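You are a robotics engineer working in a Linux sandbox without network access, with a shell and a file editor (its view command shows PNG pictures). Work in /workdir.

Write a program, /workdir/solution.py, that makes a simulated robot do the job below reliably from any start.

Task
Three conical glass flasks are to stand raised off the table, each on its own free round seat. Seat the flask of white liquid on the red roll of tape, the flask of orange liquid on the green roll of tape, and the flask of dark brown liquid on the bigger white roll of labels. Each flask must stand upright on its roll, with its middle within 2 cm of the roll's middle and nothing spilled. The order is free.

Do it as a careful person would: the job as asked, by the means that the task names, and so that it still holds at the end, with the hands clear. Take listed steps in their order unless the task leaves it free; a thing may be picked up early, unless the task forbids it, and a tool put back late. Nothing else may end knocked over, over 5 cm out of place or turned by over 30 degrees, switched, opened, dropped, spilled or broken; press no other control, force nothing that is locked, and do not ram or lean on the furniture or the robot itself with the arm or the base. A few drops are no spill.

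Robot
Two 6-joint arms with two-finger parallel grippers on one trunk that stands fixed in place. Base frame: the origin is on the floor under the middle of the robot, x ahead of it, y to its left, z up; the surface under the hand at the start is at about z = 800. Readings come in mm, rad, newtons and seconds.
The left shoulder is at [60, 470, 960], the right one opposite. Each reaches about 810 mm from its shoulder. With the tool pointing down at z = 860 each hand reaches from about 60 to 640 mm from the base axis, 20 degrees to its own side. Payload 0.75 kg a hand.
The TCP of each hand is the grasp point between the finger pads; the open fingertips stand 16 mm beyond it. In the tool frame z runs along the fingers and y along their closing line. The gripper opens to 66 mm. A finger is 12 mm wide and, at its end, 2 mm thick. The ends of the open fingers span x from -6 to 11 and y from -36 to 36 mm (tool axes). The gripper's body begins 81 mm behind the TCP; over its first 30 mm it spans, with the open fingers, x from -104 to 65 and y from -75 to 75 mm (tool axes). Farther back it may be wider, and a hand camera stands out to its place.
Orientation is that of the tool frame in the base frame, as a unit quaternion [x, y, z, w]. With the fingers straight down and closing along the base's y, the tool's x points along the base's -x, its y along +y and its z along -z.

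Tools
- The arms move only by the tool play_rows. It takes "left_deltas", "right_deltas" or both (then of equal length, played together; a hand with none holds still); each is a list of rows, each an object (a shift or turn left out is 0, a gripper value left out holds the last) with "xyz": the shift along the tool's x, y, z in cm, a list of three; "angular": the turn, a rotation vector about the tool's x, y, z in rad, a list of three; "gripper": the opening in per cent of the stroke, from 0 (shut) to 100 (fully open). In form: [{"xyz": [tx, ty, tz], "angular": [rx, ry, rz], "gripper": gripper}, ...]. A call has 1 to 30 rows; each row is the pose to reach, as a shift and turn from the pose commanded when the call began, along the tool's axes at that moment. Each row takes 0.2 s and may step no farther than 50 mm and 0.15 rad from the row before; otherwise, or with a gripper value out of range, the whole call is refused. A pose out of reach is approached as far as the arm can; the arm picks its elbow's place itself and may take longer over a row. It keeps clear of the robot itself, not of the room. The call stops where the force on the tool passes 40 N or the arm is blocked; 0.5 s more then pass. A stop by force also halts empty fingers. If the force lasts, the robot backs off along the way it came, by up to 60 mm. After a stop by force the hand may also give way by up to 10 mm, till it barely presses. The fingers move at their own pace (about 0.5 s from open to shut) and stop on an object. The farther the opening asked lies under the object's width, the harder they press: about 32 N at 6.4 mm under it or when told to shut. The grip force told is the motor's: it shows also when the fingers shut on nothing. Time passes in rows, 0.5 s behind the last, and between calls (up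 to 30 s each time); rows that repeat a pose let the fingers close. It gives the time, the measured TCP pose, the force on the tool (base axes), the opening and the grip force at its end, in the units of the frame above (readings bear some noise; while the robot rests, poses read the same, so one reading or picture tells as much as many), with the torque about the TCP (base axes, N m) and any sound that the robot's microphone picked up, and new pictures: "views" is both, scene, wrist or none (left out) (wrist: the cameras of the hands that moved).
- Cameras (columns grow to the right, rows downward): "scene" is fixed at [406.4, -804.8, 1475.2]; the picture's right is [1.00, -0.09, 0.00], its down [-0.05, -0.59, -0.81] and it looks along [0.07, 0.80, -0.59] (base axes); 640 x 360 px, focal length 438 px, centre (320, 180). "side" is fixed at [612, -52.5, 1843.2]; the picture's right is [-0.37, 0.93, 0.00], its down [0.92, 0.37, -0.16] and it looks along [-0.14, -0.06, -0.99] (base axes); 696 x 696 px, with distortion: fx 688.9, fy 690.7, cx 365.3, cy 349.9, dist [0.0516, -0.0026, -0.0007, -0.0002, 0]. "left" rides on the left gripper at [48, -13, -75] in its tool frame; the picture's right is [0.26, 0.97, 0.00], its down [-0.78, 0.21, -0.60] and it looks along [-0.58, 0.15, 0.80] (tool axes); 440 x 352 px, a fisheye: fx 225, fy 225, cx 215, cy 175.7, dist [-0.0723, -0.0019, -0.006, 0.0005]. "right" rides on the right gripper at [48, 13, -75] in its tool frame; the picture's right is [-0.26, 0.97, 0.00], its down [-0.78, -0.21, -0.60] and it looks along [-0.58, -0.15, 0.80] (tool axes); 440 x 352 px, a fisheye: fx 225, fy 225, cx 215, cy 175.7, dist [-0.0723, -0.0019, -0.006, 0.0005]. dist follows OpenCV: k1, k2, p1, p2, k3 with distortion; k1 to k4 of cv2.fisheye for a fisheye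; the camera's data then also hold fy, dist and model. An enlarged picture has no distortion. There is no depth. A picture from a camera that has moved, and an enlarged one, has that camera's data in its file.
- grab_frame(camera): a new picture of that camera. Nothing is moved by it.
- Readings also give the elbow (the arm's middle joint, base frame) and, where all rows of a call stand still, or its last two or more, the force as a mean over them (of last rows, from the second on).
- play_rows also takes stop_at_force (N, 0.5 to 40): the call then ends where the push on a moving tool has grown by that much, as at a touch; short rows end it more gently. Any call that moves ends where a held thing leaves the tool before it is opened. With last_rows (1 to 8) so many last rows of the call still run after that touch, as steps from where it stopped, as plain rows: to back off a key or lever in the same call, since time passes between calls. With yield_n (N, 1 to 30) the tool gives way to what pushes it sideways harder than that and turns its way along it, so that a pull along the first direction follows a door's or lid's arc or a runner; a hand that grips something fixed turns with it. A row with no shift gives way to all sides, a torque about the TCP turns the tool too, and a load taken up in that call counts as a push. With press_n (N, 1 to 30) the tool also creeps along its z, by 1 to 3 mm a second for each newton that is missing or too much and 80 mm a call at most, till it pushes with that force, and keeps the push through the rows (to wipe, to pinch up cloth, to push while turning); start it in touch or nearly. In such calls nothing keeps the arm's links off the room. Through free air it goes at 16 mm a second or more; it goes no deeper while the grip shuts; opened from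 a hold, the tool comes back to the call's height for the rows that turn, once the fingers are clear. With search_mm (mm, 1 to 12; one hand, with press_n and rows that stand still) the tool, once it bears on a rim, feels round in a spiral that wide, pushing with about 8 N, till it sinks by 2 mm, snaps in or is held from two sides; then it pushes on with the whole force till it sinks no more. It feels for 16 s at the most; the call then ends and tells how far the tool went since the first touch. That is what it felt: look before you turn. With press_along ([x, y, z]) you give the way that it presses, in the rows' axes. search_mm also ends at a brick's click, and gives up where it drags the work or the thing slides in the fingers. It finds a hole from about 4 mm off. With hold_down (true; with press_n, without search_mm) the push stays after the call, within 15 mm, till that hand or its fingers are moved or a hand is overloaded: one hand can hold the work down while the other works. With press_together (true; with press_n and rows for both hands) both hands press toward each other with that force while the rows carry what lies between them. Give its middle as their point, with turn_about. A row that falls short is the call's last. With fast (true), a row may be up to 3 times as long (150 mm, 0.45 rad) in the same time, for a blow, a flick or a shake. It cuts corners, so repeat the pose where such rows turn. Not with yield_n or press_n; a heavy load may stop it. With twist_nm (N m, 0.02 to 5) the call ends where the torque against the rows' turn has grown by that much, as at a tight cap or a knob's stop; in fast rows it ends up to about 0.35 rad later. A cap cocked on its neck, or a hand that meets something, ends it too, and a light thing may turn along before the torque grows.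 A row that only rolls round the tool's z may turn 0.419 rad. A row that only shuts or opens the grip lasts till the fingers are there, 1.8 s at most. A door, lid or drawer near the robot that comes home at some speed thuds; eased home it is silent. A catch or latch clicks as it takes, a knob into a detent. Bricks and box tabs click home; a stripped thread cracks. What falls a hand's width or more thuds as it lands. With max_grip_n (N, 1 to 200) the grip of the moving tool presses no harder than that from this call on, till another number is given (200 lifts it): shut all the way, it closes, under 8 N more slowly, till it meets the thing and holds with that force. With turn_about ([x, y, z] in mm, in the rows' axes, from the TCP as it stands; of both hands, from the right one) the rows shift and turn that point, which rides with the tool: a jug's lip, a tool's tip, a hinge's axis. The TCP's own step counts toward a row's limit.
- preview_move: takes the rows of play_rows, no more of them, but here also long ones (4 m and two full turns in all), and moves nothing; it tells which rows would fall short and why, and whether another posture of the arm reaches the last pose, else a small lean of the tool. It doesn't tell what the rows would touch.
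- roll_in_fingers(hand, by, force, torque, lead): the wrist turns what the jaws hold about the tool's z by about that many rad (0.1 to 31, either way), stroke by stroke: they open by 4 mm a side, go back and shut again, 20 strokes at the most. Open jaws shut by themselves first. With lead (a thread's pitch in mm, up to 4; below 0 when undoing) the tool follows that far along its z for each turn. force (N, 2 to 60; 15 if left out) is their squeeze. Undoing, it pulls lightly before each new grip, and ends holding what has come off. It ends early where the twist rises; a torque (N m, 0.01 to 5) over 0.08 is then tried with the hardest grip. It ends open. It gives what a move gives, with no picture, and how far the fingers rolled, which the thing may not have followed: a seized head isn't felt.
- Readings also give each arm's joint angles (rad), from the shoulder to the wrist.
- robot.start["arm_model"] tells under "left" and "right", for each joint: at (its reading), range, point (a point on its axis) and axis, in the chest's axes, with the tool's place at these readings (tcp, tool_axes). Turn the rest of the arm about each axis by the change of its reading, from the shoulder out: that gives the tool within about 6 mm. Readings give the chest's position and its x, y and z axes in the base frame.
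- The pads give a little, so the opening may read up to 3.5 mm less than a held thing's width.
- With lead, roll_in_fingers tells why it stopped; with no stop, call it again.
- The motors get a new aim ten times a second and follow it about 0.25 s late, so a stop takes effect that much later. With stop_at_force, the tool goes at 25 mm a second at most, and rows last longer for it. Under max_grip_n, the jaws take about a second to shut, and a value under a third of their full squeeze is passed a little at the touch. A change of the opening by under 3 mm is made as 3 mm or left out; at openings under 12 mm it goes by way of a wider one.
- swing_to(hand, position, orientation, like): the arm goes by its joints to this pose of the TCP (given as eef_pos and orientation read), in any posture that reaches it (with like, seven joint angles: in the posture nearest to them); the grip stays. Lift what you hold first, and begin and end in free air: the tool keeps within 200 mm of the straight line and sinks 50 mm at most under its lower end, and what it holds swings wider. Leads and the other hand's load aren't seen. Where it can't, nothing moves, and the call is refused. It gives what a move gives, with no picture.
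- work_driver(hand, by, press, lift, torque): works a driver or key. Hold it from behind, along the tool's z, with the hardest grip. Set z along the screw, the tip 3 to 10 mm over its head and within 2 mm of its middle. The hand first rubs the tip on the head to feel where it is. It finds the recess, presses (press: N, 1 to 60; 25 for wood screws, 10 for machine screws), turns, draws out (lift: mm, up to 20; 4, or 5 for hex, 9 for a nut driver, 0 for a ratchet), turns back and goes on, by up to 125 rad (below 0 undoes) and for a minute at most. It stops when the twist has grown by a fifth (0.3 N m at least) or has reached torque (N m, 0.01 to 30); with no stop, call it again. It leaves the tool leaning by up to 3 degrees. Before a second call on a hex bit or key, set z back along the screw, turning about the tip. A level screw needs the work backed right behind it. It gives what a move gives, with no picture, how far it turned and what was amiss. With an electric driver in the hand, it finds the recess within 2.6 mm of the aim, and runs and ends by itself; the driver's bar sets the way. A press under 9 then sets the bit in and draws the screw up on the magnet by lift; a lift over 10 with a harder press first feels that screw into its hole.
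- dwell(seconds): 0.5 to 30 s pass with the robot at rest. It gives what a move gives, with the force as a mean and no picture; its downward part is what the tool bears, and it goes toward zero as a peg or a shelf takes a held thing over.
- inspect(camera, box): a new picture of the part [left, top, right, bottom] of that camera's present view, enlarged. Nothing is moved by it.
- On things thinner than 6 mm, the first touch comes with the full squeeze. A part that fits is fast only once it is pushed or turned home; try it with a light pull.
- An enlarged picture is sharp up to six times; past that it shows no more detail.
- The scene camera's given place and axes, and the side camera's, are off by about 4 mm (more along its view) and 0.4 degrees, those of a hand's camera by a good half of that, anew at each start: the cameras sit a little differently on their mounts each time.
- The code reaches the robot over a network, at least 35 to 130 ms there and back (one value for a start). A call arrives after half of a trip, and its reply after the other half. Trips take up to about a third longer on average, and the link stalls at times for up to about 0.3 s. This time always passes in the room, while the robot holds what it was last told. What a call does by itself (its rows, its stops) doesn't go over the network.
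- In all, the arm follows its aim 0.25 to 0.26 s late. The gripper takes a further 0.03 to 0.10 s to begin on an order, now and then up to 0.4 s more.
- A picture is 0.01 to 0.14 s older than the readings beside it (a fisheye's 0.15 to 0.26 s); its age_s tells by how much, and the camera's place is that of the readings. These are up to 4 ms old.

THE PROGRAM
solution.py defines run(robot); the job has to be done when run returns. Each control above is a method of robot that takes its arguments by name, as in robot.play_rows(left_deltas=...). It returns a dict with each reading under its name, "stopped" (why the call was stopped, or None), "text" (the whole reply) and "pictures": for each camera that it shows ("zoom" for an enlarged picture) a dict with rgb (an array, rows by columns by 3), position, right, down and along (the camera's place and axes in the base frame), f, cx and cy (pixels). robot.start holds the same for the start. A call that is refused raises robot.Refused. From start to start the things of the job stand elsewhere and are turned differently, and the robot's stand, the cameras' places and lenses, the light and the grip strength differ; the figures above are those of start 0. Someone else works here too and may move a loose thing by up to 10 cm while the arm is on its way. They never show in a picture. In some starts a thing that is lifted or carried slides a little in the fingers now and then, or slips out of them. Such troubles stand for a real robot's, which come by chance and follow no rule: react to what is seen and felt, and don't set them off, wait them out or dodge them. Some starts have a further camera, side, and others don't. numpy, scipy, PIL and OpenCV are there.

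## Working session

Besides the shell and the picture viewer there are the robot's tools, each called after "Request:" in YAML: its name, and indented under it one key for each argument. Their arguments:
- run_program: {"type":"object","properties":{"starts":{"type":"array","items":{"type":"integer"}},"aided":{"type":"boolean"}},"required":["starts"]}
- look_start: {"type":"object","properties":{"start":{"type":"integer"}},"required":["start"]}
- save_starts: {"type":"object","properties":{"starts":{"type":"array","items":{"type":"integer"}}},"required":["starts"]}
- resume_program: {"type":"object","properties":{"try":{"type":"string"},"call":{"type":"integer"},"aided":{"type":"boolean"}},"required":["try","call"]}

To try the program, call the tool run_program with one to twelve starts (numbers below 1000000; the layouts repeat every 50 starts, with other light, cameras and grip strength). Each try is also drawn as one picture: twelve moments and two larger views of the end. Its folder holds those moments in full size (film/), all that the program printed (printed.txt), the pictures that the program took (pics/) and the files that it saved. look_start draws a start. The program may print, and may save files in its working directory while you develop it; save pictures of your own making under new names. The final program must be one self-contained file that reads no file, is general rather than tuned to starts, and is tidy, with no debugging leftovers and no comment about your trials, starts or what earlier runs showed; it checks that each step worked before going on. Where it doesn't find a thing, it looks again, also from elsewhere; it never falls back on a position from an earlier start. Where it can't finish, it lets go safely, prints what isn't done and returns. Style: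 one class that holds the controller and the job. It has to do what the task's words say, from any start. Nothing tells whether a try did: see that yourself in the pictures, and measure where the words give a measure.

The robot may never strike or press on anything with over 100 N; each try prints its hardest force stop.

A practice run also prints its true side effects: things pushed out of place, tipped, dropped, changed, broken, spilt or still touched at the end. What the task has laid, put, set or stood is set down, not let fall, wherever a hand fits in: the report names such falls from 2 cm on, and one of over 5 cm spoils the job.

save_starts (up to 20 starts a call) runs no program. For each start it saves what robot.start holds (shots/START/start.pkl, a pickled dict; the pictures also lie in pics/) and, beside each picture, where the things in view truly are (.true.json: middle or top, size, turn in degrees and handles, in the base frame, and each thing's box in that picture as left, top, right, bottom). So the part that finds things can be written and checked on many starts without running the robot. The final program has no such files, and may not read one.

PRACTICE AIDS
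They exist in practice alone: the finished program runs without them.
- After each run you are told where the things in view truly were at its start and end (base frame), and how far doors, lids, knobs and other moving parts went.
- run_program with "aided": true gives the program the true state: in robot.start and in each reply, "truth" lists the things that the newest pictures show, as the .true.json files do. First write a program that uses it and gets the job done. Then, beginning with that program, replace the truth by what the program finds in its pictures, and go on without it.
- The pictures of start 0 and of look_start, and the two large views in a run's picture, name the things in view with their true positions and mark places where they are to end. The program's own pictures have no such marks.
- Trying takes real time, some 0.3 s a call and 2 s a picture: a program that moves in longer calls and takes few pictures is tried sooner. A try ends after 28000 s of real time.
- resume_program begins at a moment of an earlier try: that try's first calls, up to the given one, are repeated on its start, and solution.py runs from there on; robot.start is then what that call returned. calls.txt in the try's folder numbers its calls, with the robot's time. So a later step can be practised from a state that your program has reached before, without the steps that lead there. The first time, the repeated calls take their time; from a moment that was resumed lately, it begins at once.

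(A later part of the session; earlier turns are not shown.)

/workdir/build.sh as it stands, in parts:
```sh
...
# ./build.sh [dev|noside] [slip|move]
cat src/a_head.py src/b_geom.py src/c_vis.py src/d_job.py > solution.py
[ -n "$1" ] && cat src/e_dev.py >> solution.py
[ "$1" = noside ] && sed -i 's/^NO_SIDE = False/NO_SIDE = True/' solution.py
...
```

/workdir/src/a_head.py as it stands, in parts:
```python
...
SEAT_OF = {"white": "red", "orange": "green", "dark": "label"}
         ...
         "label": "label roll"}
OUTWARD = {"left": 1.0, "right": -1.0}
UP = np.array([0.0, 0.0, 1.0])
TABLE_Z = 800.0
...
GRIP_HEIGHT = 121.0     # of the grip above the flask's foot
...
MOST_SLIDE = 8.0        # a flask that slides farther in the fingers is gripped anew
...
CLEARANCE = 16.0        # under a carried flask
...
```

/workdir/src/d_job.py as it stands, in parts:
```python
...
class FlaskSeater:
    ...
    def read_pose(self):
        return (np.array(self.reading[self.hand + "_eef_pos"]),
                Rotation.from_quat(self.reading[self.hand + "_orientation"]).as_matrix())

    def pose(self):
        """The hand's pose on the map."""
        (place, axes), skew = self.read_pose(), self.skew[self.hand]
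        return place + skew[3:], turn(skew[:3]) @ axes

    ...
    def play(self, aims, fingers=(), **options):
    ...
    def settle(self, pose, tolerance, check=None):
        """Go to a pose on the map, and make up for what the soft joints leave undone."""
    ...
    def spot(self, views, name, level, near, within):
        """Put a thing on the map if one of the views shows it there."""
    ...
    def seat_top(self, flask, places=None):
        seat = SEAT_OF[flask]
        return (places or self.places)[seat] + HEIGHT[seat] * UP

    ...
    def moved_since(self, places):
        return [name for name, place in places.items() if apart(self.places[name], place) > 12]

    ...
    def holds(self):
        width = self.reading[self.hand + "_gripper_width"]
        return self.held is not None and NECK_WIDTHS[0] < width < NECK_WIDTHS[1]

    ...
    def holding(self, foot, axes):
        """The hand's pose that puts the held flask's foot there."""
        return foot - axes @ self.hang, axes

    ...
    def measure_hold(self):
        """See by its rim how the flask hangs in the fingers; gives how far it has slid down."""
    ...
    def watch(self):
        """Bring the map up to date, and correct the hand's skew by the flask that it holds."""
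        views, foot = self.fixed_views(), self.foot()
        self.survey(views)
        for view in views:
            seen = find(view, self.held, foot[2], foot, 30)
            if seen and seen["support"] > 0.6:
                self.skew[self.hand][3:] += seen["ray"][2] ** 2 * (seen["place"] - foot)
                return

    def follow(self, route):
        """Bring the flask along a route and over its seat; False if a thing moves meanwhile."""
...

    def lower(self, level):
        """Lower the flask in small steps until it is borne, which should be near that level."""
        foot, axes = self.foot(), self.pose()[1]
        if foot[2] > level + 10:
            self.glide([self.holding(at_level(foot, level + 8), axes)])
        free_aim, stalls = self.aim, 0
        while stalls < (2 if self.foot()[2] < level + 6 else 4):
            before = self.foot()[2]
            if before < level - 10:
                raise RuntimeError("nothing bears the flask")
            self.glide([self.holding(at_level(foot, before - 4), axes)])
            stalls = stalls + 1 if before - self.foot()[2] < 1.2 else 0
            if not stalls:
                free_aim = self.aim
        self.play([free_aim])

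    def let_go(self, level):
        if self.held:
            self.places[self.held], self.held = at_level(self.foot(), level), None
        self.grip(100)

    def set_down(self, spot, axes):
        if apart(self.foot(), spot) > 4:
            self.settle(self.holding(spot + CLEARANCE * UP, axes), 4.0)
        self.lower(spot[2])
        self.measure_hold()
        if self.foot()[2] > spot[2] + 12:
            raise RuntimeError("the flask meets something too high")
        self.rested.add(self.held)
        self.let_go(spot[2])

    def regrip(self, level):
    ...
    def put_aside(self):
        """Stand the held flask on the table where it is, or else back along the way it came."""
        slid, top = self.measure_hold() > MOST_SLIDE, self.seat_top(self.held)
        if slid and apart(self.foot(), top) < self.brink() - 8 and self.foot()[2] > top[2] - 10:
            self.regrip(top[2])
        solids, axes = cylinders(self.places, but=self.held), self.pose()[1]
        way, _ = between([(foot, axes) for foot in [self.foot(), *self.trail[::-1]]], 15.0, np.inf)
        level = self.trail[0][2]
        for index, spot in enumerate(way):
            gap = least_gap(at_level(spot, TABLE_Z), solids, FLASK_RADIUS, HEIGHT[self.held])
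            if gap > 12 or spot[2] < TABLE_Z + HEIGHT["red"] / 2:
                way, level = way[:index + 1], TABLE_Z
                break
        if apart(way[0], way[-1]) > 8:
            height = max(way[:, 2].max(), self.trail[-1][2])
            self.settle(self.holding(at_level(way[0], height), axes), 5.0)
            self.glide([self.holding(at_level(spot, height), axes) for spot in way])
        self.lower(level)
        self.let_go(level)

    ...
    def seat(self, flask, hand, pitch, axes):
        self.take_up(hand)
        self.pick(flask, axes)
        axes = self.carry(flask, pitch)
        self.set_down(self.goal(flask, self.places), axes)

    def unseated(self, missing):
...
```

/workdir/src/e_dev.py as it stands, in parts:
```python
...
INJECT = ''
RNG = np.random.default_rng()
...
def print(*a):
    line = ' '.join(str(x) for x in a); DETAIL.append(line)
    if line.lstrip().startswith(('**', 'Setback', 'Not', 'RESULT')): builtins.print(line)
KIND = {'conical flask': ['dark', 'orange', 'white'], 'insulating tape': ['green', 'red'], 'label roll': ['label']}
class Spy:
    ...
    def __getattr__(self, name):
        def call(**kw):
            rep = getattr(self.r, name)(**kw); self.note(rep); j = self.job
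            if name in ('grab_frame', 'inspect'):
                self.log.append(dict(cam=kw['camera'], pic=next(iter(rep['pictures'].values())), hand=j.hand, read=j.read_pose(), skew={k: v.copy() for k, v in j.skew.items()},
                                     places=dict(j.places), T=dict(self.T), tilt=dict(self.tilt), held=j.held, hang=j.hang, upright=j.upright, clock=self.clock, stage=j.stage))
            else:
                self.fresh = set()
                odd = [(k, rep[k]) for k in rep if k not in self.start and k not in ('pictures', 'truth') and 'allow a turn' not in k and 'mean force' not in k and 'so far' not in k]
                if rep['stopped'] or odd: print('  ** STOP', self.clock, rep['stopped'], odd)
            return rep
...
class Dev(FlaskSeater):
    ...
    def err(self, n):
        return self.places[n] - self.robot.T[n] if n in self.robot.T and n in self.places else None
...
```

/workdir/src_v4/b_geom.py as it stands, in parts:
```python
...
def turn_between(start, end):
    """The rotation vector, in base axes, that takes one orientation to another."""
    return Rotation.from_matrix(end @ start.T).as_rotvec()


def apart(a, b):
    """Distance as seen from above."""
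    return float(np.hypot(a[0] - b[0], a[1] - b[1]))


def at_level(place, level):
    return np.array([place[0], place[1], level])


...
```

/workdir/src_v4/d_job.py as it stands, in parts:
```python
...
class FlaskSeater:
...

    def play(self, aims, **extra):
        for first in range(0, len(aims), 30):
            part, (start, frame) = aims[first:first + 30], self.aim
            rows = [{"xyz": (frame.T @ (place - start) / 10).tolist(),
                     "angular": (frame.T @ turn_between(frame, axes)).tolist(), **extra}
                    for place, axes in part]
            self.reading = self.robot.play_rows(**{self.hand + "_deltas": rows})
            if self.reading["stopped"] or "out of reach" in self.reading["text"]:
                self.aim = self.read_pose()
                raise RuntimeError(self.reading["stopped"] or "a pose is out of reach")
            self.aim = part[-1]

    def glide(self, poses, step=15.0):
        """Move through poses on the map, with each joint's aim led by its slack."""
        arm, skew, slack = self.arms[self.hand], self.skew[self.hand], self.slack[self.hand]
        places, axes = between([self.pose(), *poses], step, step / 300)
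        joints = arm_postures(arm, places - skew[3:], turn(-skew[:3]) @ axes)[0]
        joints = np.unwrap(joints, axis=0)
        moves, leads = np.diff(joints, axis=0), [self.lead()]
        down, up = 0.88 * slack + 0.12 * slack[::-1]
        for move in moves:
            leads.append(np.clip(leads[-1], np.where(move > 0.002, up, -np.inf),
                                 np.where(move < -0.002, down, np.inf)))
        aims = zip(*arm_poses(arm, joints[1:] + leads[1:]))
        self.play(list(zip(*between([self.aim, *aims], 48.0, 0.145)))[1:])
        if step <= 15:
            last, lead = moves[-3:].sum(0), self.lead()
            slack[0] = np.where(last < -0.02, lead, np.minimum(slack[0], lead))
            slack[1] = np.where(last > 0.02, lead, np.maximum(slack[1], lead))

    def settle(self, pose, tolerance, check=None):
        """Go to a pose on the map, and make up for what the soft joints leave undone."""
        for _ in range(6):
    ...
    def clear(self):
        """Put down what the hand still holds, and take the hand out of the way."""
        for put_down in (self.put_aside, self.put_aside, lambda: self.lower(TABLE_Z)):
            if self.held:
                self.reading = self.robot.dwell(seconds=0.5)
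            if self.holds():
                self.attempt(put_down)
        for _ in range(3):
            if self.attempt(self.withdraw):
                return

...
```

```bash
cd /workdir && cp final_v4.py solution.py && md5sum solution.py && for s in 36 1 16 21 44 5 29 9; do echo "=== $s"; grep -v "^Setback\|MAP JUMP" runs/030_start$s/printed.txt | sed 's/stopped in row \([0-9]*\) ([a-z]* hand): the held thing left the tool.*/LEFT row \1/; s/ tcp .*//' | cut -c1-110 | head -42; done
```

```text
ce996ea7104bbfd2b4e0804d701547dc  solution.py
=== 36
  ** SLID white [-0.7 -0.3 -8. ] t 29.2
  ** INJECT slip white to 37 row -1 t 34.5
  ** MOVED red [598.  193.  799.5] -> [603.  178.  800.5] tilt 0 t 36.9
  ** SLID white [-18.4  -0.8  11. ] t 36.9
  ** regrip begins white off 54 z 0 tilt 2 w 31.9 gf 31.9 slide 17.9 t 38.0
  ** grip 2 white off 54 z 0 tilt 2 w 32.2 gf 4.3 slide 18.1 t 41.7
  ** grip 200 white off 57 z 0 tilt 2 w 29.6 gf 31.7 slide 18.1 t 43.8
  ** regrip ends white off 54 z 8 tilt 1 w 29.6 gf 32.3 slide -3.0 t 45.6
  ** SLID orange [-13.8   0.2   5.9] t 119.1
  ** SLID orange [-20.7  -1.2   9.5] t 153.9
  ** INJECT slip orange to 37 row -1 t 192.6
  ** MOVED green [584.   56.  799.5] -> [597.   49.  800.5] tilt 0 t 194.5
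  ** SLID orange [-28.7  -0.1  -6.8] t 194.5
  ** regrip begins orange off 57 z -2 tilt 10 w 30.9 gf 32.2 slide 15.3 t 195.7
  ** grip 2 orange off 59 z -2 tilt 8 w 31.5 gf 3.9 slide 15.1 t 199.4
  ** MOVED green [598.   49.  799.5] -> [609.   46.  799.5] tilt 0 t 200.7
  ** MOVED green [609.   46.  799.5] -> [623.   46.  800.5] tilt 0 t 202.4
  ** grip 200 orange off 86 z -12 tilt 13 w 29.4 gf 32.1 slide 15.1 t 203.4
  ** INJECT slip at the lift
  ** SLID orange [-12.    0.2   3.1] t 203.4
  ** SLID orange [ 5.8  0.7 17.6] t 205.8
  ** regrip ends orange off 80 z -16 tilt 3 w 33.8 gf 32.3 slide 11.7 t 205.8
  ** INJECT slip dark to 0 row -1 t 284.4
  ** SLID dark [-20.7  -0.7  11. ] t 286.6
  ** regrip begins dark off 5 z 4 tilt 5 w 35.4 gf 31.7 slide 22.4 t 287.8
  ** grip 2 dark off 5 z 3 tilt 5 w 35.8 gf 3.4 slide 16.9 t 291.5
  ** STOP 293.7 LEFT row 1
  ** grip 200 dark off 2 z 1 tilt 0 w 33.9 gf 30.3 slide 16.9 t 294.7
  ** INJECT slip at the lift
  ** regrip ends dark off 2 z 1 tilt 0 w 33.9 gf 30.3 slide 2.1 t 294.7
Not done: the flask of dark brown liquid is not seated on the label roll.
RESULT white: 4 (est 2) z 19 tilt 0; orange: 3 (est 1) z 19 tilt 0; dark: 4 (est 3) z 40 tilt 0; t 388.1
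=== 1
  ** INJECT slip white to 36 row -1 t 35.8
  ** MOVED red [470.  267.  799.5] -> [512.  390.  799.5] tilt 0 t 38.3
  ** INJECT slip orange to 36 row 0 t 120.0
  ** MOVED green [581.   24.  799.5] -> [585.   36.  800.5] tilt 0 t 122.7
  ** SLID orange [-20.1  -0.3   8. ] t 122.7
  ** regrip begins orange off 49 z 0 tilt 1 w 34.2 gf 32.7 slide 21.7 t 124.0
  ** grip 2 orange off 48 z 0 tilt 1 w 34.7 gf 3.5 slide 22.5 t 128.2
  ** STOP 130.4 LEFT row 2
  ** grip 200 orange off 51 z 0 tilt 3 w 32.6 gf 31.8 slide 22.5 t 131.4
  ** regrip ends orange off 51 z 0 tilt 3 w 32.6 gf 31.8 slide 4.0 t 131.4
  ** INJECT slip dark to 41 row -1 t 230.0
  ** SLID dark [-19.7  -1.4  12.2] t 232.3
  ** regrip begins dark off 49 z 4 tilt 6 w 34.9 gf 33.3 slide 24.2 t 233.6
  ** grip 2 dark off 46 z 2 tilt 3 w 35.2 gf 3.0 slide 23.9 t 237.8
  ** STOP 239.6 LEFT row 2
  ** grip 200 dark off 43 z 1 tilt 0 w 32.3 gf 32.1 slide 23.9 t 240.6
  ** INJECT slip at the lift
  ** regrip ends dark off 43 z 1 tilt 0 w 32.3 gf 32.1 slide 2.2 t 240.6
  ** MOVED label [ 551. -288.  800.] -> [ 551. -285.  806.] tilt 9 t 250.8
  ** MOVED label [ 551. -285.  806.] -> [ 551. -289.  800.] tilt 0 t 252.2
  ** MOVED label [ 551. -289.  800.] -> [ 549. -301.  800.] tilt 0 t 253.5
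  ** MOVED label [ 549. -304.  800.] -> [ 548. -317.  800.] tilt 0 t 256.0
  ** MOVED label [ 548. -317.  800.] -> [ 548. -329.  800.] tilt 0 t 258.6
  ** MOVED label [ 548. -329.  800.] -> [ 549. -349.  800.] tilt 0 t 259.4
Not done: the flask of dark brown liquid is not seated on the label roll.
RESULT white: 4 (est 1) z 19 tilt 0; orange: 2 (est 3) z 19 tilt 0; dark: 109 (est 72) z 9 tilt 29; t 358.4
=== 16
  ** INJECT slip dark to 41 row 0 t 37.6
  ** SLID dark [-13.5  -0.6  11.3] t 40.2
  ** regrip begins dark off 42 z 3 tilt 4 w 34.3 gf 24.5 slide 17.4 t 41.5
  ** grip 2 dark off 41 z 2 tilt 3 w 34.6 gf 3.2 slide 17.2 t 45.4
  ** STOP 47.2 LEFT row 2
  ** grip 200 dark off 42 z 2 tilt 2 w 32.5 gf 24.2 slide 17.2 t 48.2
  ** regrip ends dark off 42 z 2 tilt 2 w 32.5 gf 24.2 slide 3.9 t 48.2
  ** INJECT slip orange to 0 row -1 t 96.2
  ** MOVED green [551.  -70.  799.5] -> [560.  -62.  799.5] tilt 0 t 98.2
  ** SLID orange [-15.7  -0.6  -0.6] t 98.2
  ** regrip begins orange off 18 z 1 tilt 0 w 31.2 gf 25.4 slide 10.8 t 99.5
  ** grip 2 orange off 17 z 1 tilt 0 w 31.7 gf 3.2 slide 10.5 t 105.2
  ** grip 200 orange off 21 z 5 tilt 0 w 29.9 gf 24.3 slide 10.5 t 111.6
  ** regrip ends orange off 20 z 15 tilt 1 w 29.9 gf 24.5 slide -7.1 t 112.7
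  ** SLID dark [ 6.9 -3.2  5. ] t 145.9
  ** SLID white [ 0.2 -3.   6.6] t 190.3
  ** SLID white [-15.3   0.2   8.1] t 194.1
  ** SLID white [ 4.4 -1.   6.9] t 227.2
  ** INJECT slip white to 36 row 0 t 236.9
  ** SLID white [-17.9   0.9   3.6] t 239.4
  ** regrip begins white off 49 z 1 tilt 1 w 34.6 gf 25.2 slide 21.3 t 240.8
  ** grip 2 white off 51 z 0 tilt 2 w 34.6 gf 3.1 slide 21.3 t 246.5
  ** STOP 248.2 LEFT row 2
  ** grip 200 white off 56 z -1 tilt 6 w 30.7 gf 23.6 slide 21.3 t 249.2
  ** regrip ends white off 56 z -1 tilt 6 w 30.7 gf 23.6 slide -1.6 t 249.2
  ** SLID white [ -4.    1.6 -10.1] t 250.6
  ** STOP 255.8 LEFT row 5
  ** SLID white [ 1.6 -2.5  8.1] t 288.0
  ** MOVED red [547.   22.  799.5] -> [564.   20.  799.5] tilt 0 t 300.1
  ** STOP 300.1 LEFT row 1
  ** MOVED white [498.  47. 809.] -> [528.  31. 809.] tilt 24 t 329.0
  ** MOVED red [564.   20.  799.5] -> [591.   -8.  800.5] tilt 0 t 329.0
  ** STOP 333.5 stopped in row 1 (left hand): the force on the tool passed its limit at 42 N (the readings are
  ** MOVED white [528.  34. 809.] -> [523.  10. 808.] tilt 20 t 336.1
Not done: the flask of white liquid is not seated on the red tape.
Not done: the flask of orange liquid is not seated on the green tape.
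RESULT white: 75 (est 52) z 8 tilt 20; orange: 103 (est 101) z 0 tilt 0; dark: 4 (est 7) z 40 tilt 0; t 409.4
=== 21
  ** INJECT slip orange to 36 row 0 t 37.6
  ** SLID orange [-22.5   0.1  -8.5] t 39.9
  ** regrip begins orange off 51 z 0 tilt 6 w 29.6 gf 30.5 slide 14.4 t 41.0
  ** grip 2 orange off 52 z 0 tilt 6 w 30.0 gf 3.8 slide 14.4 t 44.6
  ** STOP 46.3 LEFT row 1
  ** grip 200 orange off 60 z -3 tilt 11 w 26.4 gf 28.3 slide 14.4 t 47.3
  ** regrip ends orange off 60 z -3 tilt 11 w 26.4 gf 28.3 slide -0.2 t 47.3
  ** MOVED orange [585. -62. 809.] -> [593. -55. 809.] tilt 21 t 83.7
  ** MOVED orange [593. -55. 809.] -> [656. -78. 805.] tilt 46 t 85.4
  ** MOVED green [654.  -96.  800.5] -> [ 698.  -141.   799.5] tilt 0 t 85.4
  ** MOVED orange [656. -77. 805.] -> [613. -44. 758.] tilt 99 t 88.2
  ** INJECT slip white to 36 row 0 t 159.6
  ** MOVED red [649.   42.  799.5] -> [652.   34.  800.5] tilt 0 t 161.7
  ** SLID white [-21.2  -0.5 -22.4] t 161.7
  ** regrip begins white off 50 z -1 tilt 7 w 30.0 gf 30.0 slide 14.4 t 162.9
  ** grip 2 white off 51 z -1 tilt 6 w 30.4 gf 3.5 slide 16.5 t 166.4
  ** STOP 168.5 LEFT row 2
  ** grip 200 white off 73 z -10 tilt 24 w 22.8 gf 30.1 slide 16.5 t 169.4
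  ** regrip ends white off 73 z -10 tilt 24 w 22.8 gf 30.1 slide 5.1 t 169.4
  ** MOVED white [622.  92. 809.] -> [633.  95. 809.] tilt 23 t 279.0
  ** MOVED white [633.  95. 809.] -> [650. 100. 809.] tilt 28 t 280.6
  ** MOVED white [648.  99. 809.] -> [632.  92. 809.] tilt 22 t 285.2
  ** MOVED white [632.  92. 809.] -> [625.  89. 809.] tilt 21 t 290.0
  ** MOVED white [628.  89. 809.] -> [653.  72. 807.] tilt 13 t 446.1
  ** MOVED red [658.   24.  799.5] -> [667.  -10.  799.5] tilt 0 t 446.1
  ** STOP 451.4 stopped in row 2 (left hand): the force on the tool passed its limit at 47 N (the readings are
  ** MOVED white [654.  71. 807.] -> [646.  51. 800.] tilt 0 t 453.9
  ** MOVED red [668.  -12.  799.5] -> [670.  -19.  799.5] tilt 0 t 453.9
  ** INJECT slip dark to 41 row -1 t 523.0
  ** SLID dark [-20.4  -0.1   5.5] t 525.1
  ** regrip begins dark off 46 z 2 tilt 3 w 32.8 gf 30.6 slide 22.1 t 526.3
  ** grip 2 dark off 45 z 1 tilt 1 w 33.2 gf 4.1 slide 21.2 t 529.9
  ** STOP 531.8 LEFT row 2
  ** grip 200 dark off 43 z 1 tilt 0 w 30.4 gf 29.3 slide 21.2 t 532.8
  ** regrip ends dark off 43 z 1 tilt 0 w 30.4 gf 29.3 slide -3.6 t 532.8
Not done: the flask of white liquid is not seated on the red tape.
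Not done: the flask of orange liquid is not seated on the green tape.
RESULT white: 74 (est 74) z 0 tilt 0; orange: 132 (est 123) z -42 tilt 99; dark: 1 (est 2) z 40 tilt 0; t 669.
=== 44
  ** INJECT slip white to 36 row -1 t 37.8
  ** MOVED red [555.  153.  799.5] -> [554.  170.  800.5] tilt 0 t 40.0
  ** SLID white [-19.6   0.6   7.2] t 40.0
  ** regrip begins white off 55 z 0 tilt 2 w 32.3 gf 31.9 slide 17.2 t 41.2
  ** grip 2 white off 55 z 0 tilt 2 w 32.6 gf 4.5 slide 17.1 t 45.1
  ** STOP 47.2 LEFT row 2
  ** grip 200 white off 59 z 0 tilt 1 w 30.4 gf 32.6 slide 17.1 t 48.2
  ** INJECT slip at the lift
  ** regrip ends white off 59 z 0 tilt 1 w 30.4 gf 32.6 slide -0.5 t 48.2
  ** MOVED red [554.  172.  800.5] -> [556.  194.  799.5] tilt 0 t 51.9
  ** MOVED red [556.  196.  799.5] -> [572.  251.  799.5] tilt 0 t 58.8
  ** MOVED red [572.  251.  799.5] -> [582.  287.  799.5] tilt 0 t 59.9
  ** INJECT slip orange to 36 row -1 t 137.4
  ** MOVED green [613.   -4.  799.5] -> [612.   10.  800.5] tilt 0 t 139.6
  ** SLID orange [-23.6   0.6  -4.1] t 139.6
  ** regrip begins orange off 56 z -1 tilt 5 w 31.8 gf 32.0 slide 18.0 t 140.8
  ** grip 2 orange off 56 z -1 tilt 5 w 32.4 gf 3.3 slide 18.3 t 144.7
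  ** MOVED green [613.   12.  800.5] -> [614.   28.  800.5] tilt 0 t 145.8
  ** grip 200 orange off 69 z -7 tilt 17 w 31.8 gf 29.8 slide 18.3 t 146.8
  ** SLID orange [-10.8   2.3  -1.6] t 146.8
  ** regrip ends orange off 69 z -7 tilt 17 w 31.8 gf 29.8 slide 9.6 t 146.8
  ** regrip begins orange off 69 z -7 tilt 17 w 31.8 gf 29.4 slide 9.9 t 148.4
  ** grip 2 orange off 70 z -8 tilt 18 w 32.5 gf 3.5 slide 7.9 t 152.2
  ** MOVED green [615.   33.  800.5] -> [617.   40.  799.5] tilt 0 t 153.7
  ** grip 200 orange off 76 z -10 tilt 21 w 32.5 gf 29.6 slide 7.9 t 154.7
  ** INJECT slip at the lift
  ** MOVED green [617.   40.  799.5] -> [634.   59.  799.5] tilt 0 t 157.0
  ** regrip ends orange off 110 z -11 tilt 11 w 30.4 gf 32.0 slide 11.9 t 157.0
  ** regrip begins orange off 110 z -10 tilt 11 w 30.4 gf 32.3 slide 12.0 t 158.3
  ** regrip ends orange off 110 z -13 tilt 11 w 30.4 gf 32.1 slide 12.0 t 159.6
  ** INJECT slip dark to 0 row 0 t 239.0
  ** SLID dark [-16.1   0.5  -0.7] t 241.5
  ** regrip begins dark off 9 z 1 tilt 2 w 31.8 gf 32.0 slide 11.8 t 242.8
  ** grip 2 dark off 9 z 1 tilt 1 w 32.2 gf 3.3 slide 11.8 t 246.7
  ** STOP 249.4 LEFT row 1
  ** grip 200 dark off 9 z 1 tilt 1 w 30.1 gf 31.0 slide 11.8 t 250.4
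  ** regrip ends dark off 9 z 1 tilt 1 w 30.1 gf 31.0 slide -7.9 t 250.4
Not done: the flask of white liquid is not seated on the red tape.
Not done: the flask of orange liquid is not seated on the green tape.
RESULT white: 169 (est 228) z -42 tilt 99; orange: 100 (est 100) z 0 tilt 0; dark: 3 (est 4) z 40 tilt 0; t 39
=== 5
  ** INJECT slip orange to 36 row -1 t 38.5
  ** MOVED green [568.   33.  799.5] -> [579.   36.  799.5] tilt 0 t 40.9
  ** MOVED orange [502.  34. 808.] -> [504.  23. 808.] tilt 17 t 134.1
  ** MOVED orange [503.  28. 808.] -> [517.  28. 808.] tilt 17 t 154.0
  ** MOVED green [581.   36.  799.5] -> [596.   39.  800.5] tilt 0 t 154.0
  ** INJECT slip white to 36 row -1 t 242.9
  ** MOVED red [520.  122.  799.5] -> [533.  101.  799.5] tilt 0 t 245.2
  ** INJECT slip dark to 41 row -1 t 285.0
  ** SLID dark [-17.1  -1.1   3.1] t 287.4
  ** regrip begins dark off 50 z 4 tilt 6 w 33.8 gf 27.0 slide 16.4 t 288.8
  ** grip 2 dark off 50 z 3 tilt 5 w 33.8 gf 3.0 slide 13.6 t 292.8
  ** STOP 295.2 LEFT row 1
  ** grip 200 dark off 49 z 3 tilt 4 w 31.7 gf 27.7 slide 13.6 t 296.2
  ** INJECT slip at the lift
  ** regrip ends dark off 49 z 3 tilt 4 w 31.7 gf 27.7 slide -3.2 t 296.2
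  ** SLID dark [-23.5  -0.2   6. ] t 306.2
  ** regrip begins dark off 53 z 1 tilt 4 w 32.8 gf 27.1 slide 21.2 t 306.2
  ** grip 2 dark off 57 z -1 tilt 11 w 32.8 gf 3.7 slide 17.6 t 310.8
  ** STOP 313.2 LEFT row 3
  ** grip 200 dark off 163 z -83 tilt 100 w 0.0 gf 21.5 slide 17.6 t 314.2
  ** regrip ends dark off 163 z -83 tilt 100 w 0.0 gf 21.5 slide 11.6 t 314.2
Not done: the flask of white liquid is not seated on the red tape.
Not done: the flask of orange liquid is not seated on the green tape.
Not done: the flask of dark brown liquid is not seated on the label roll.
RESULT white: 75 (est 79) z 0 tilt 0; orange: 81 (est 61) z 8 tilt 17; dark: 163 (est 53) z -43 tilt 100; t 36
=== 29
  ** INJECT slip white to 37 row 0 t 36.8
  ** SLID white [-23.4   0.4  13.8] t 39.5
  ** regrip begins white off 38 z 1 tilt 0 w 35.5 gf 33.1 slide 23.8 t 40.7
  ** grip 2 white off 36 z 1 tilt 1 w 36.0 gf 4.0 slide 23.5 t 44.5
  ** STOP 46.4 LEFT row 2
  ** grip 200 white off 36 z 0 tilt 1 w 33.6 gf 30.9 slide 23.5 t 47.4
  ** INJECT slip at the lift
  ** regrip ends white off 36 z 0 tilt 1 w 33.6 gf 30.9 slide 1.8 t 47.4
  ** INJECT slip orange to 37 row -1 t 135.7
  ** MOVED green [539.   93.  799.5] -> [541.  106.  799.5] tilt 0 t 137.8
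  ** SLID orange [-21.    0.3   9.5] t 137.8
  ** regrip begins orange off 49 z 1 tilt 1 w 33.4 gf 33.3 slide 19.1 t 139.0
  ** grip 2 orange off 50 z 1 tilt 1 w 33.6 gf 4.5 slide 19.1 t 142.8
  ** STOP 144.9 LEFT row 2
  ** grip 200 orange off 51 z 1 tilt 1 w 31.9 gf 30.3 slide 19.1 t 145.9
  ** regrip ends orange off 51 z 1 tilt 1 w 31.9 gf 30.3 slide 4.4 t 145.9
  ** INJECT slip dark to 41 row -1 t 308.3
  ** SLID dark [-15.8   0.7   5.8] t 310.4
  ** regrip begins dark off 41 z 2 tilt 2 w 32.4 gf 32.8 slide 14.4 t 311.6
  ** grip 2 dark off 40 z 1 tilt 1 w 32.6 gf 3.8 slide 14.4 t 315.3
  ** grip 200 dark off 39 z 6 tilt 0 w 30.7 gf 32.5 slide 14.4 t 320.1
  ** INJECT slip at the lift
  ** SLID dark [-10.2  -0.3   6.5] t 322.3
  ** regrip ends dark off 38 z 2 tilt 1 w 32.2 gf 33.3 slide 7.9 t 322.3
Not done: the flask of white liquid is not seated on the red tape.
RESULT white: 152 (est 92) z -42 tilt 99; orange: 5 (est 3) z 19 tilt 0; dark: 1 (est 3) z 40 tilt 0; t 452.3
=== 9
  ** INJECT slip white to 0 row 0 t 35.9
  ** SLID white [-15.3  -0.    8.3] t 38.4
  ** regrip begins white off 6 z 1 tilt 1 w 33.5 gf 32.9 slide 15.0 t 39.5
  ** grip 2 white off 5 z 1 tilt 1 w 33.8 gf 3.6 slide 15.2 t 43.5
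  ** STOP 45.3 LEFT row 2
  ** grip 200 white off 8 z 1 tilt 0 w 31.6 gf 32.4 slide 15.2 t 46.3
  ** regrip ends white off 8 z 1 tilt 0 w 31.6 gf 32.4 slide 1.8 t 46.3
  ** SLID white [-24.9  -0.2   7.5] t 86.4
  ** INJECT slip orange to 36 row -1 t 165.6
  ** MOVED green [656.   61.  799.5] -> [662.   70.  799.5] tilt 0 t 167.6
  ** SLID orange [-23.3  -0.1   8.4] t 167.6
  ** regrip begins orange off 45 z 1 tilt 1 w 32.5 gf 32.8 slide 22.5 t 168.8
  ** grip 2 orange off 44 z 0 tilt 1 w 32.9 gf 3.4 slide 21.5 t 174.4
  ** STOP 176.3 LEFT row 2
  ** grip 200 orange off 45 z 1 tilt 0 w 31.0 gf 32.3 slide 21.5 t 177.2
  ** regrip ends orange off 45 z 1 tilt 0 w 31.0 gf 32.3 slide 3.7 t 177.2
  ** SLID dark [-17.7  -0.3   4.6] t 257.9
  ** INJECT slip dark to 0 row 0 t 294.1
  ** SLID dark [-24.5  -1.4  17.2] t 296.5
  ** regrip begins dark off 4 z 1 tilt 0 w 32.5 gf 32.6 slide 27.0 t 297.7
  ** SLID dark [ 4.5  1.8 -9.3] t 300.1
  ** grip 2 dark off 4 z 1 tilt 0 w 32.9 gf 3.9 slide 18.5 t 301.1
  ** STOP 303.0 LEFT row 2
  ** grip 200 dark off 4 z 1 tilt 0 w 31.0 gf 32.0 slide 18.5 t 303.9
  ** regrip ends dark off 4 z 1 tilt 0 w 31.0 gf 32.0 slide 1.9 t 303.9
  ** STOP 308.2 LEFT row 7
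Not done: the flask of dark brown liquid is not seated on the label roll.
RESULT white: 3 (est 4) z 19 tilt 0; orange: 7 (est 4) z 19 tilt 0; dark: 178 (est 33) z -42 tilt 99; t 398.7
```

```bash
cd /workdir && grep -n "" runs/030_start36/detail.txt | sed -n '/INJECT slip dark/,$p' | cut -c1-190 | head -40; awk '$2>293 && $2<325' runs/030_start36/calls.txt
```

```text
230:  ** INJECT slip dark to 0 row -1 t 284.4
231:  ** SLID dark [-20.7  -0.7  11. ] t 286.6
232:  hold w 35.4 neck [-16.5  -0.5  16.2]  slid 23.5 foot [530.9 -67.2 840.4] t 286.6 zerr -3.6 tilt 5
233:  settle [-0.7 -1.8  7.8]
234:Setback of the left hand: the flask has slid in the fingers
235:  hold w 35.4 neck [-16.5  -0.5  16.2]  slid 0.0 foot [530.9 -67.2 840.6] t 287.8 zerr -3.4 tilt 5
236:  ** regrip begins dark off 5 z 4 tilt 5 w 35.4 gf 31.7 slide 22.4 t 287.8
237:  down [-0.4 -0.6] xy [ 0.1 -1. ]
238:  hold w 35.4 neck [-13.    0.4  11.3]  slid 6.1 foot [528.1 -66.  844.6] t 290.4 zerr 1.6 tilt 4
239:  ** grip 2 dark off 5 z 3 tilt 5 w 35.8 gf 3.4 slide 16.9 t 291.5
240:  ** STOP 293.7 stopped in row 1 (left hand): the held thing left the tool; the commanded pose is now the measured one [('stopped in row 1 (left hand)', 'the held thing left the tool; th
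241:  settle [-0.4 -1.2  7.2]
242:  ** grip 200 dark off 2 z 1 tilt 0 w 33.9 gf 30.3 slide 16.9 t 294.7
243:  ** INJECT slip at the lift
244:  ** regrip ends dark off 2 z 1 tilt 0 w 33.9 gf 30.3 slide 2.1 t 294.7
245:Setback of the left hand: stopped in row 1 (left hand): the held thing left the tool; the commanded pose is now the measured one
246:  hold w 33.9 neck [-1.3  0.9  5.3]  slid 2.4 foot [529.1 -68.8 842.6] t 295.9 zerr 1.6 tilt 0
247:  settle [ 0.5  0.1 21.9] [-1.5 -0.2 19.4] [ 0.7 -0.3 15.5] [ 1.7 -1.  15.8] [ 1.9 -0.6 15.8] [ 1.4 -0.  15.5]
248:Setback of the left hand: the hand does not get to its place
249:Setback of the left hand: the fingers have not opened
250:Setback of the left hand: the fingers have not opened
251:Setback of the left hand: the fingers have not opened
252:MAP white[601 172 819]e[ 0 -2] orange[626  43 819]e[-1 -3] dark[531 -68 840]e[ 0 -3] red[602 174 800]e[-1 -3] green[627  44 800]e[-0 -5] label[531 -66 800]e[-0 -3]
253:PLAN dark right pitch 30 head 4 t 316.3 cpu 1.7
254:  look 15 rot [4.8 2.4 2. ] shift [-9.1  4.6  1.2] 
255:Setback of the right hand: the flask of dark brown liquid is not where it was
256:MAP white[601 172 819]e[ 0 -2] orange[626  43 819]e[-1 -3] dark[532 -68 840]e[-0 -2] red[602 174 800]e[-1 -3] green[627  44 800]e[-0 -5] label[531 -66 800]e[-0 -3]
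257:PLAN dark right pitch 30 head 4 t 331.6 cpu 1.6
258:  look 15 rot [4.8 2.4 2. ] shift [-9.1  4.6  1.2] 
259:Setback of the right hand: the flask of dark brown liquid is not where it was
260:MAP white[601 172 819]e[ 0 -2] orange[626  43 819]e[-1 -3] dark[532 -68 840]e[-0 -2] red[602 174 800]e[-1 -3] green[627  44 800]e[-0 -5] label[531 -66 800]e[-0 -3]
261:PLAN dark right pitch 30 head 4 t 346.7 cpu 1.7
262:  look 15 rot [4.8 2.4 2. ] shift [-9.1  4.6  1.2] 
263:Setback of the right hand: the flask of dark brown liquid is not where it was
264:MAP white[601 172 819]e[ 0 -2] orange[626  43 819]e[-1 -3] dark[532 -69 840]e[-0 -3] red[602 174 800]e[-1 -3] green[627  44 800]e[-0 -5] label[531 -66 800]e[-0 -3]
265:PLAN dark right pitch 30 head 4 t 361.7 cpu 1.6
266:  look 15 rot [4.8 2.4 2. ] shift [-9.1  4.6  1.2] 
267:Setback of the right hand: the flask of dark brown liquid is not where it was
268:MAP white[601 172 819]e[ 0 -2] orange[626  43 819]e[-1 -3] dark[532 -69 840]e[-0 -3] red[602 174 800]e[-1 -3] green[627  44 800]e[-0 -5] label[531 -66 800]e[-0 -3]
269:PLAN dark right pitch 30 head 4 t 375.0 cpu 1.7
360 293.7 s play_rows
361 294.7 s play_rows
362 294.8 s grab_frame
363 294.9 s grab_frame
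364 295.9 s dwell
365 296.0 s grab_frame
366 298.7 s play_rows
367 299.7 s play_rows
368 300.7 s play_rows
369 301.9 s play_rows
370 302.9 s play_rows
371 303.8 s play_rows
372 304.9 s dwell
373 306.0 s dwell
374 307.0 s dwell
375 308.1 s dwell
376 313.9 s play_rows
377 315.4 s play_rows
378 316.3 s play_rows
379 316.4 s grab_frame
380 316.5 s grab_frame
381 320.7 s swing_to
```

View /workdir/runs/030_start36/film.png

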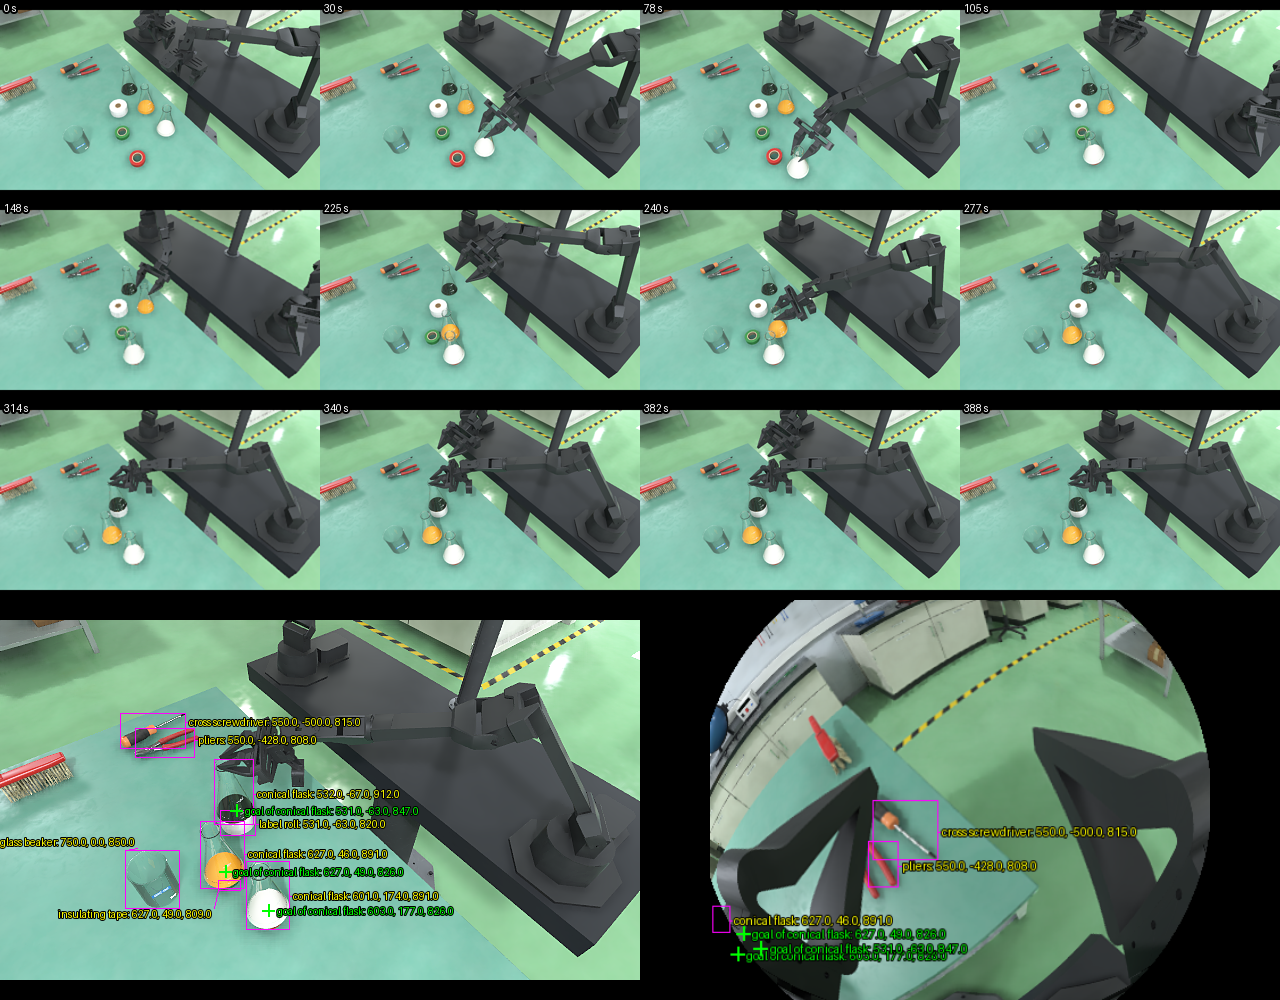

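```bash
cd /workdir && cp -r src src_regrip && cp src_v4/* src/ && python - <<'EOF'
s=open('src/d_job.py').read()
def rep(a,b):
    global s
    assert s.count(a)==1,(a,s.count(a))
    s=s.replace(a,b)
rep('''        """Bring the map up to date, and correct the hand's skew by the flask that it holds."""
''','''        """Update the map, and the hand's skew by the held flask; tells whether that is seen."""
''')
rep('''(seen["place"] - foot)
                return
''','''(seen["place"] - foot)
                return True
        return False
''')
rep('''    def set_down(self, spot, axes):
        if apart(self.foot(), spot) > 4:
            self.settle(self.holding(spot + CLEARANCE * UP, axes), 4.0)
        self.lower(spot[2])
        self.measure_hold()
        if self.foot()[2] > spot[2] + 12:
            raise RuntimeError("the flask meets something too high")
        self.rested.add(self.held)
        self.let_go(spot[2])
''','''    def set_down(self, level):
        self.lower(level)
        self.measure_hold()
        if self.foot()[2] > level + 12:
            raise RuntimeError("the flask meets something too high")
        self.rested.add(self.held)
        self.let_go(level)

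    def push_home(self):
        """If the flask has slid down onto a heavy seat, push it to the middle without a lift."""
        places, axes = dict(self.places), self.pose()[1]
        if SEAT_OF[self.held] in HEAVY_SEATS and self.measure_hold() > MOST_SLIDE and self.watch():
            foot, goal = self.foot(), self.goal(self.held, places)
            if apart(foot, goal) < 58 and not self.moved_since(places):
                self.settle(self.holding(at_level(goal, foot[2]), axes), 5.0, self.measure_hold)
                self.set_down(goal[2])
''')
rep('''            self.settle(self.holding(at_level(way[0], height), axes), 5.0)
''','''            self.settle(self.holding(at_level(way[0], height), axes), 5.0, self.measure_hold)
''')
rep('''        for put_down in (self.put_aside, self.put_aside, lambda: self.lower(TABLE_Z)):
''','''        for put_down in (self.push_home, self.put_aside, self.put_aside,
                         lambda: self.lower(TABLE_Z)):
''')
rep('''        self.set_down(self.goal(flask, self.places), axes)
''','''        goal = self.goal(flask, self.places)
        if apart(self.foot(), goal) > 4:
            self.settle(self.holding(goal + CLEARANCE * UP, axes), 4.0)
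        self.set_down(goal[2])
''')
open('src/d_job.py','w').write(s)
s=open('src/a_head.py').read()
rep('''OUTWARD = {''','''HEAVY_SEATS = {"label"}  # stays put when a flask is pushed along on it, unlike a tape
OUTWARD = {''')
open('src/a_head.py','w').write(s)

s=open('src/e_dev.py').read()
a=s.index('    def play(self, aims, **extra):'); b=s.index('    def lower(self, level):')
s=s[:a]+'''    def play(self, aims, **extra):
        if self.inject is not None and not extra:
            k, self.inject = self.inject, None; (start, frame) = self.aim
            w = self.reading[self.hand + '_gripper_width']
            aims = list(aims); first = max(len(aims) + k, 0); last = first + 2
            aims += [aims[-1]] * (last + 2 - len(aims))
            rows = [{"xyz": (frame.T @ (p - start) / 10).tolist(), "angular": (frame.T @ turn_between(frame, a)).tolist(), 'gripper': (w + 4) / .66 if first <= i < last else 0} for i, (p, a) in enumerate(aims)]
            self.reading = self.robot.play_rows(**{self.hand + "_deltas": rows})
            if self.reading['stopped']: self.aim = self.read_pose(); raise RuntimeError(self.reading['stopped'])
            self.aim = aims[-1]; return
        super().play(aims, **extra)
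    inject = None
    def bring(self, foot, axes, tolerance=6.0):
        d = apart(foot, self.goal(self.held, self.places)); n = self.injected.count(self.held)
        if INJECT == 'slip' and n == 0 and (tolerance == 10 and RNG.random() < 0.85 or d < 1):
            self.injected += (self.held,); self.inject = int(RNG.choice([-2, -1, -1, 0])); print('  ** INJECT slip', self.held, 'to', round(d), 'row', self.inject, 't', self.robot.clock)
        super().bring(foot, axes, tolerance)
    def unseated(self, missing):
        return [f for f in super().unseated(missing) if INJECT != 'slip' or f == 'dark']
    def state(self, tag, h):
        if not self.robot.T: return
        self.robot.grab_frame(camera=self.fixed[0]); T = self.robot.T
        print('  **', tag, h, 'off', round(apart(T[h], T[SEAT_OF[h]])), 'z', round(T[h][2] - self.seat_top(h)[2]), 'tilt', self.robot.tilt[h], 'w', self.reading[self.hand + '_gripper_width'], 'slide %.1f' % (-self.hang @ self.upright - GRIP_HEIGHT), 'held', self.held, 't', self.robot.clock)
    def push_home(self):
        h = self.held; self.state('push begins', h)
        try: super().push_home()
        finally: self.state('push ends', h)
    def watch(self):
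        f0 = self.foot(); out = super().watch(); T = self.robot.T; s = SEAT_OF[self.held]
        print('    follow', out, self.foot() - f0, 'missing', self.last_missing or '', *(('rel err', self.foot() - T[self.held] - self.err(s), 'tilt', self.robot.tilt[self.held]) if self.held in self.robot.fresh else ()))
        return out
'''+s[b:]
s=s.replace("('**', 'Setback', 'Not', 'RESULT')","('**', 'Setback', 'Not', 'RESULT')").replace("print('  ** STOP', self.clock, rep['stopped'], odd)","print('  ** STOP', self.clock, str(rep['stopped'])[:60], [o for o in odd if 'stopped' not in o[0]])")
open('src/e_dev.py','w').write(s)
EOF
./build.sh dev slip && diff src_v4/d_job.py src/d_job.py; awk 'length>100' src/a_head.py src/d_job.py
```

```text
370c370
<         """Bring the map up to date, and correct the hand's skew by the flask that it holds."""
---
>         """Update the map, and the hand's skew by the held flask; tells whether that is seen."""
377c377,378
<                 return
---
>                 return True
>         return False
428,431c429,430
<     def set_down(self, spot, axes):
<         if apart(self.foot(), spot) > 4:
<             self.settle(self.holding(spot + CLEARANCE * UP, axes), 4.0)
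<         self.lower(spot[2])
---
>     def set_down(self, level):
>         self.lower(level)
433c432
<         if self.foot()[2] > spot[2] + 12:
---
>         if self.foot()[2] > level + 12:
436c435,444
<         self.let_go(spot[2])
---
>         self.let_go(level)
> 
>     def push_home(self):
>         """If the flask has slid down onto a heavy seat, push it to the middle without a lift."""
>         places, axes = dict(self.places), self.pose()[1]
>         if SEAT_OF[self.held] in HEAVY_SEATS and self.measure_hold() > MOST_SLIDE and self.watch():
>             foot, goal = self.foot(), self.goal(self.held, places)
>             if apart(foot, goal) < 58 and not self.moved_since(places):
>                 self.settle(self.holding(at_level(goal, foot[2]), axes), 5.0, self.measure_hold)
>                 self.set_down(goal[2])
451c459
<             self.settle(self.holding(at_level(way[0], height), axes), 5.0)
---
>             self.settle(self.holding(at_level(way[0], height), axes), 5.0, self.measure_hold)
467c475,476
<         for put_down in (self.put_aside, self.put_aside, lambda: self.lower(TABLE_Z)):
---
>         for put_down in (self.push_home, self.put_aside, self.put_aside,
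>                          lambda: self.lower(TABLE_Z)):
491c500,503
<         self.set_down(self.goal(flask, self.places), axes)
---
>         goal = self.goal(flask, self.places)
>         if apart(self.foot(), goal) > 4:
>             self.settle(self.holding(goal + CLEARANCE * UP, axes), 4.0)
>         self.set_down(goal[2])
```

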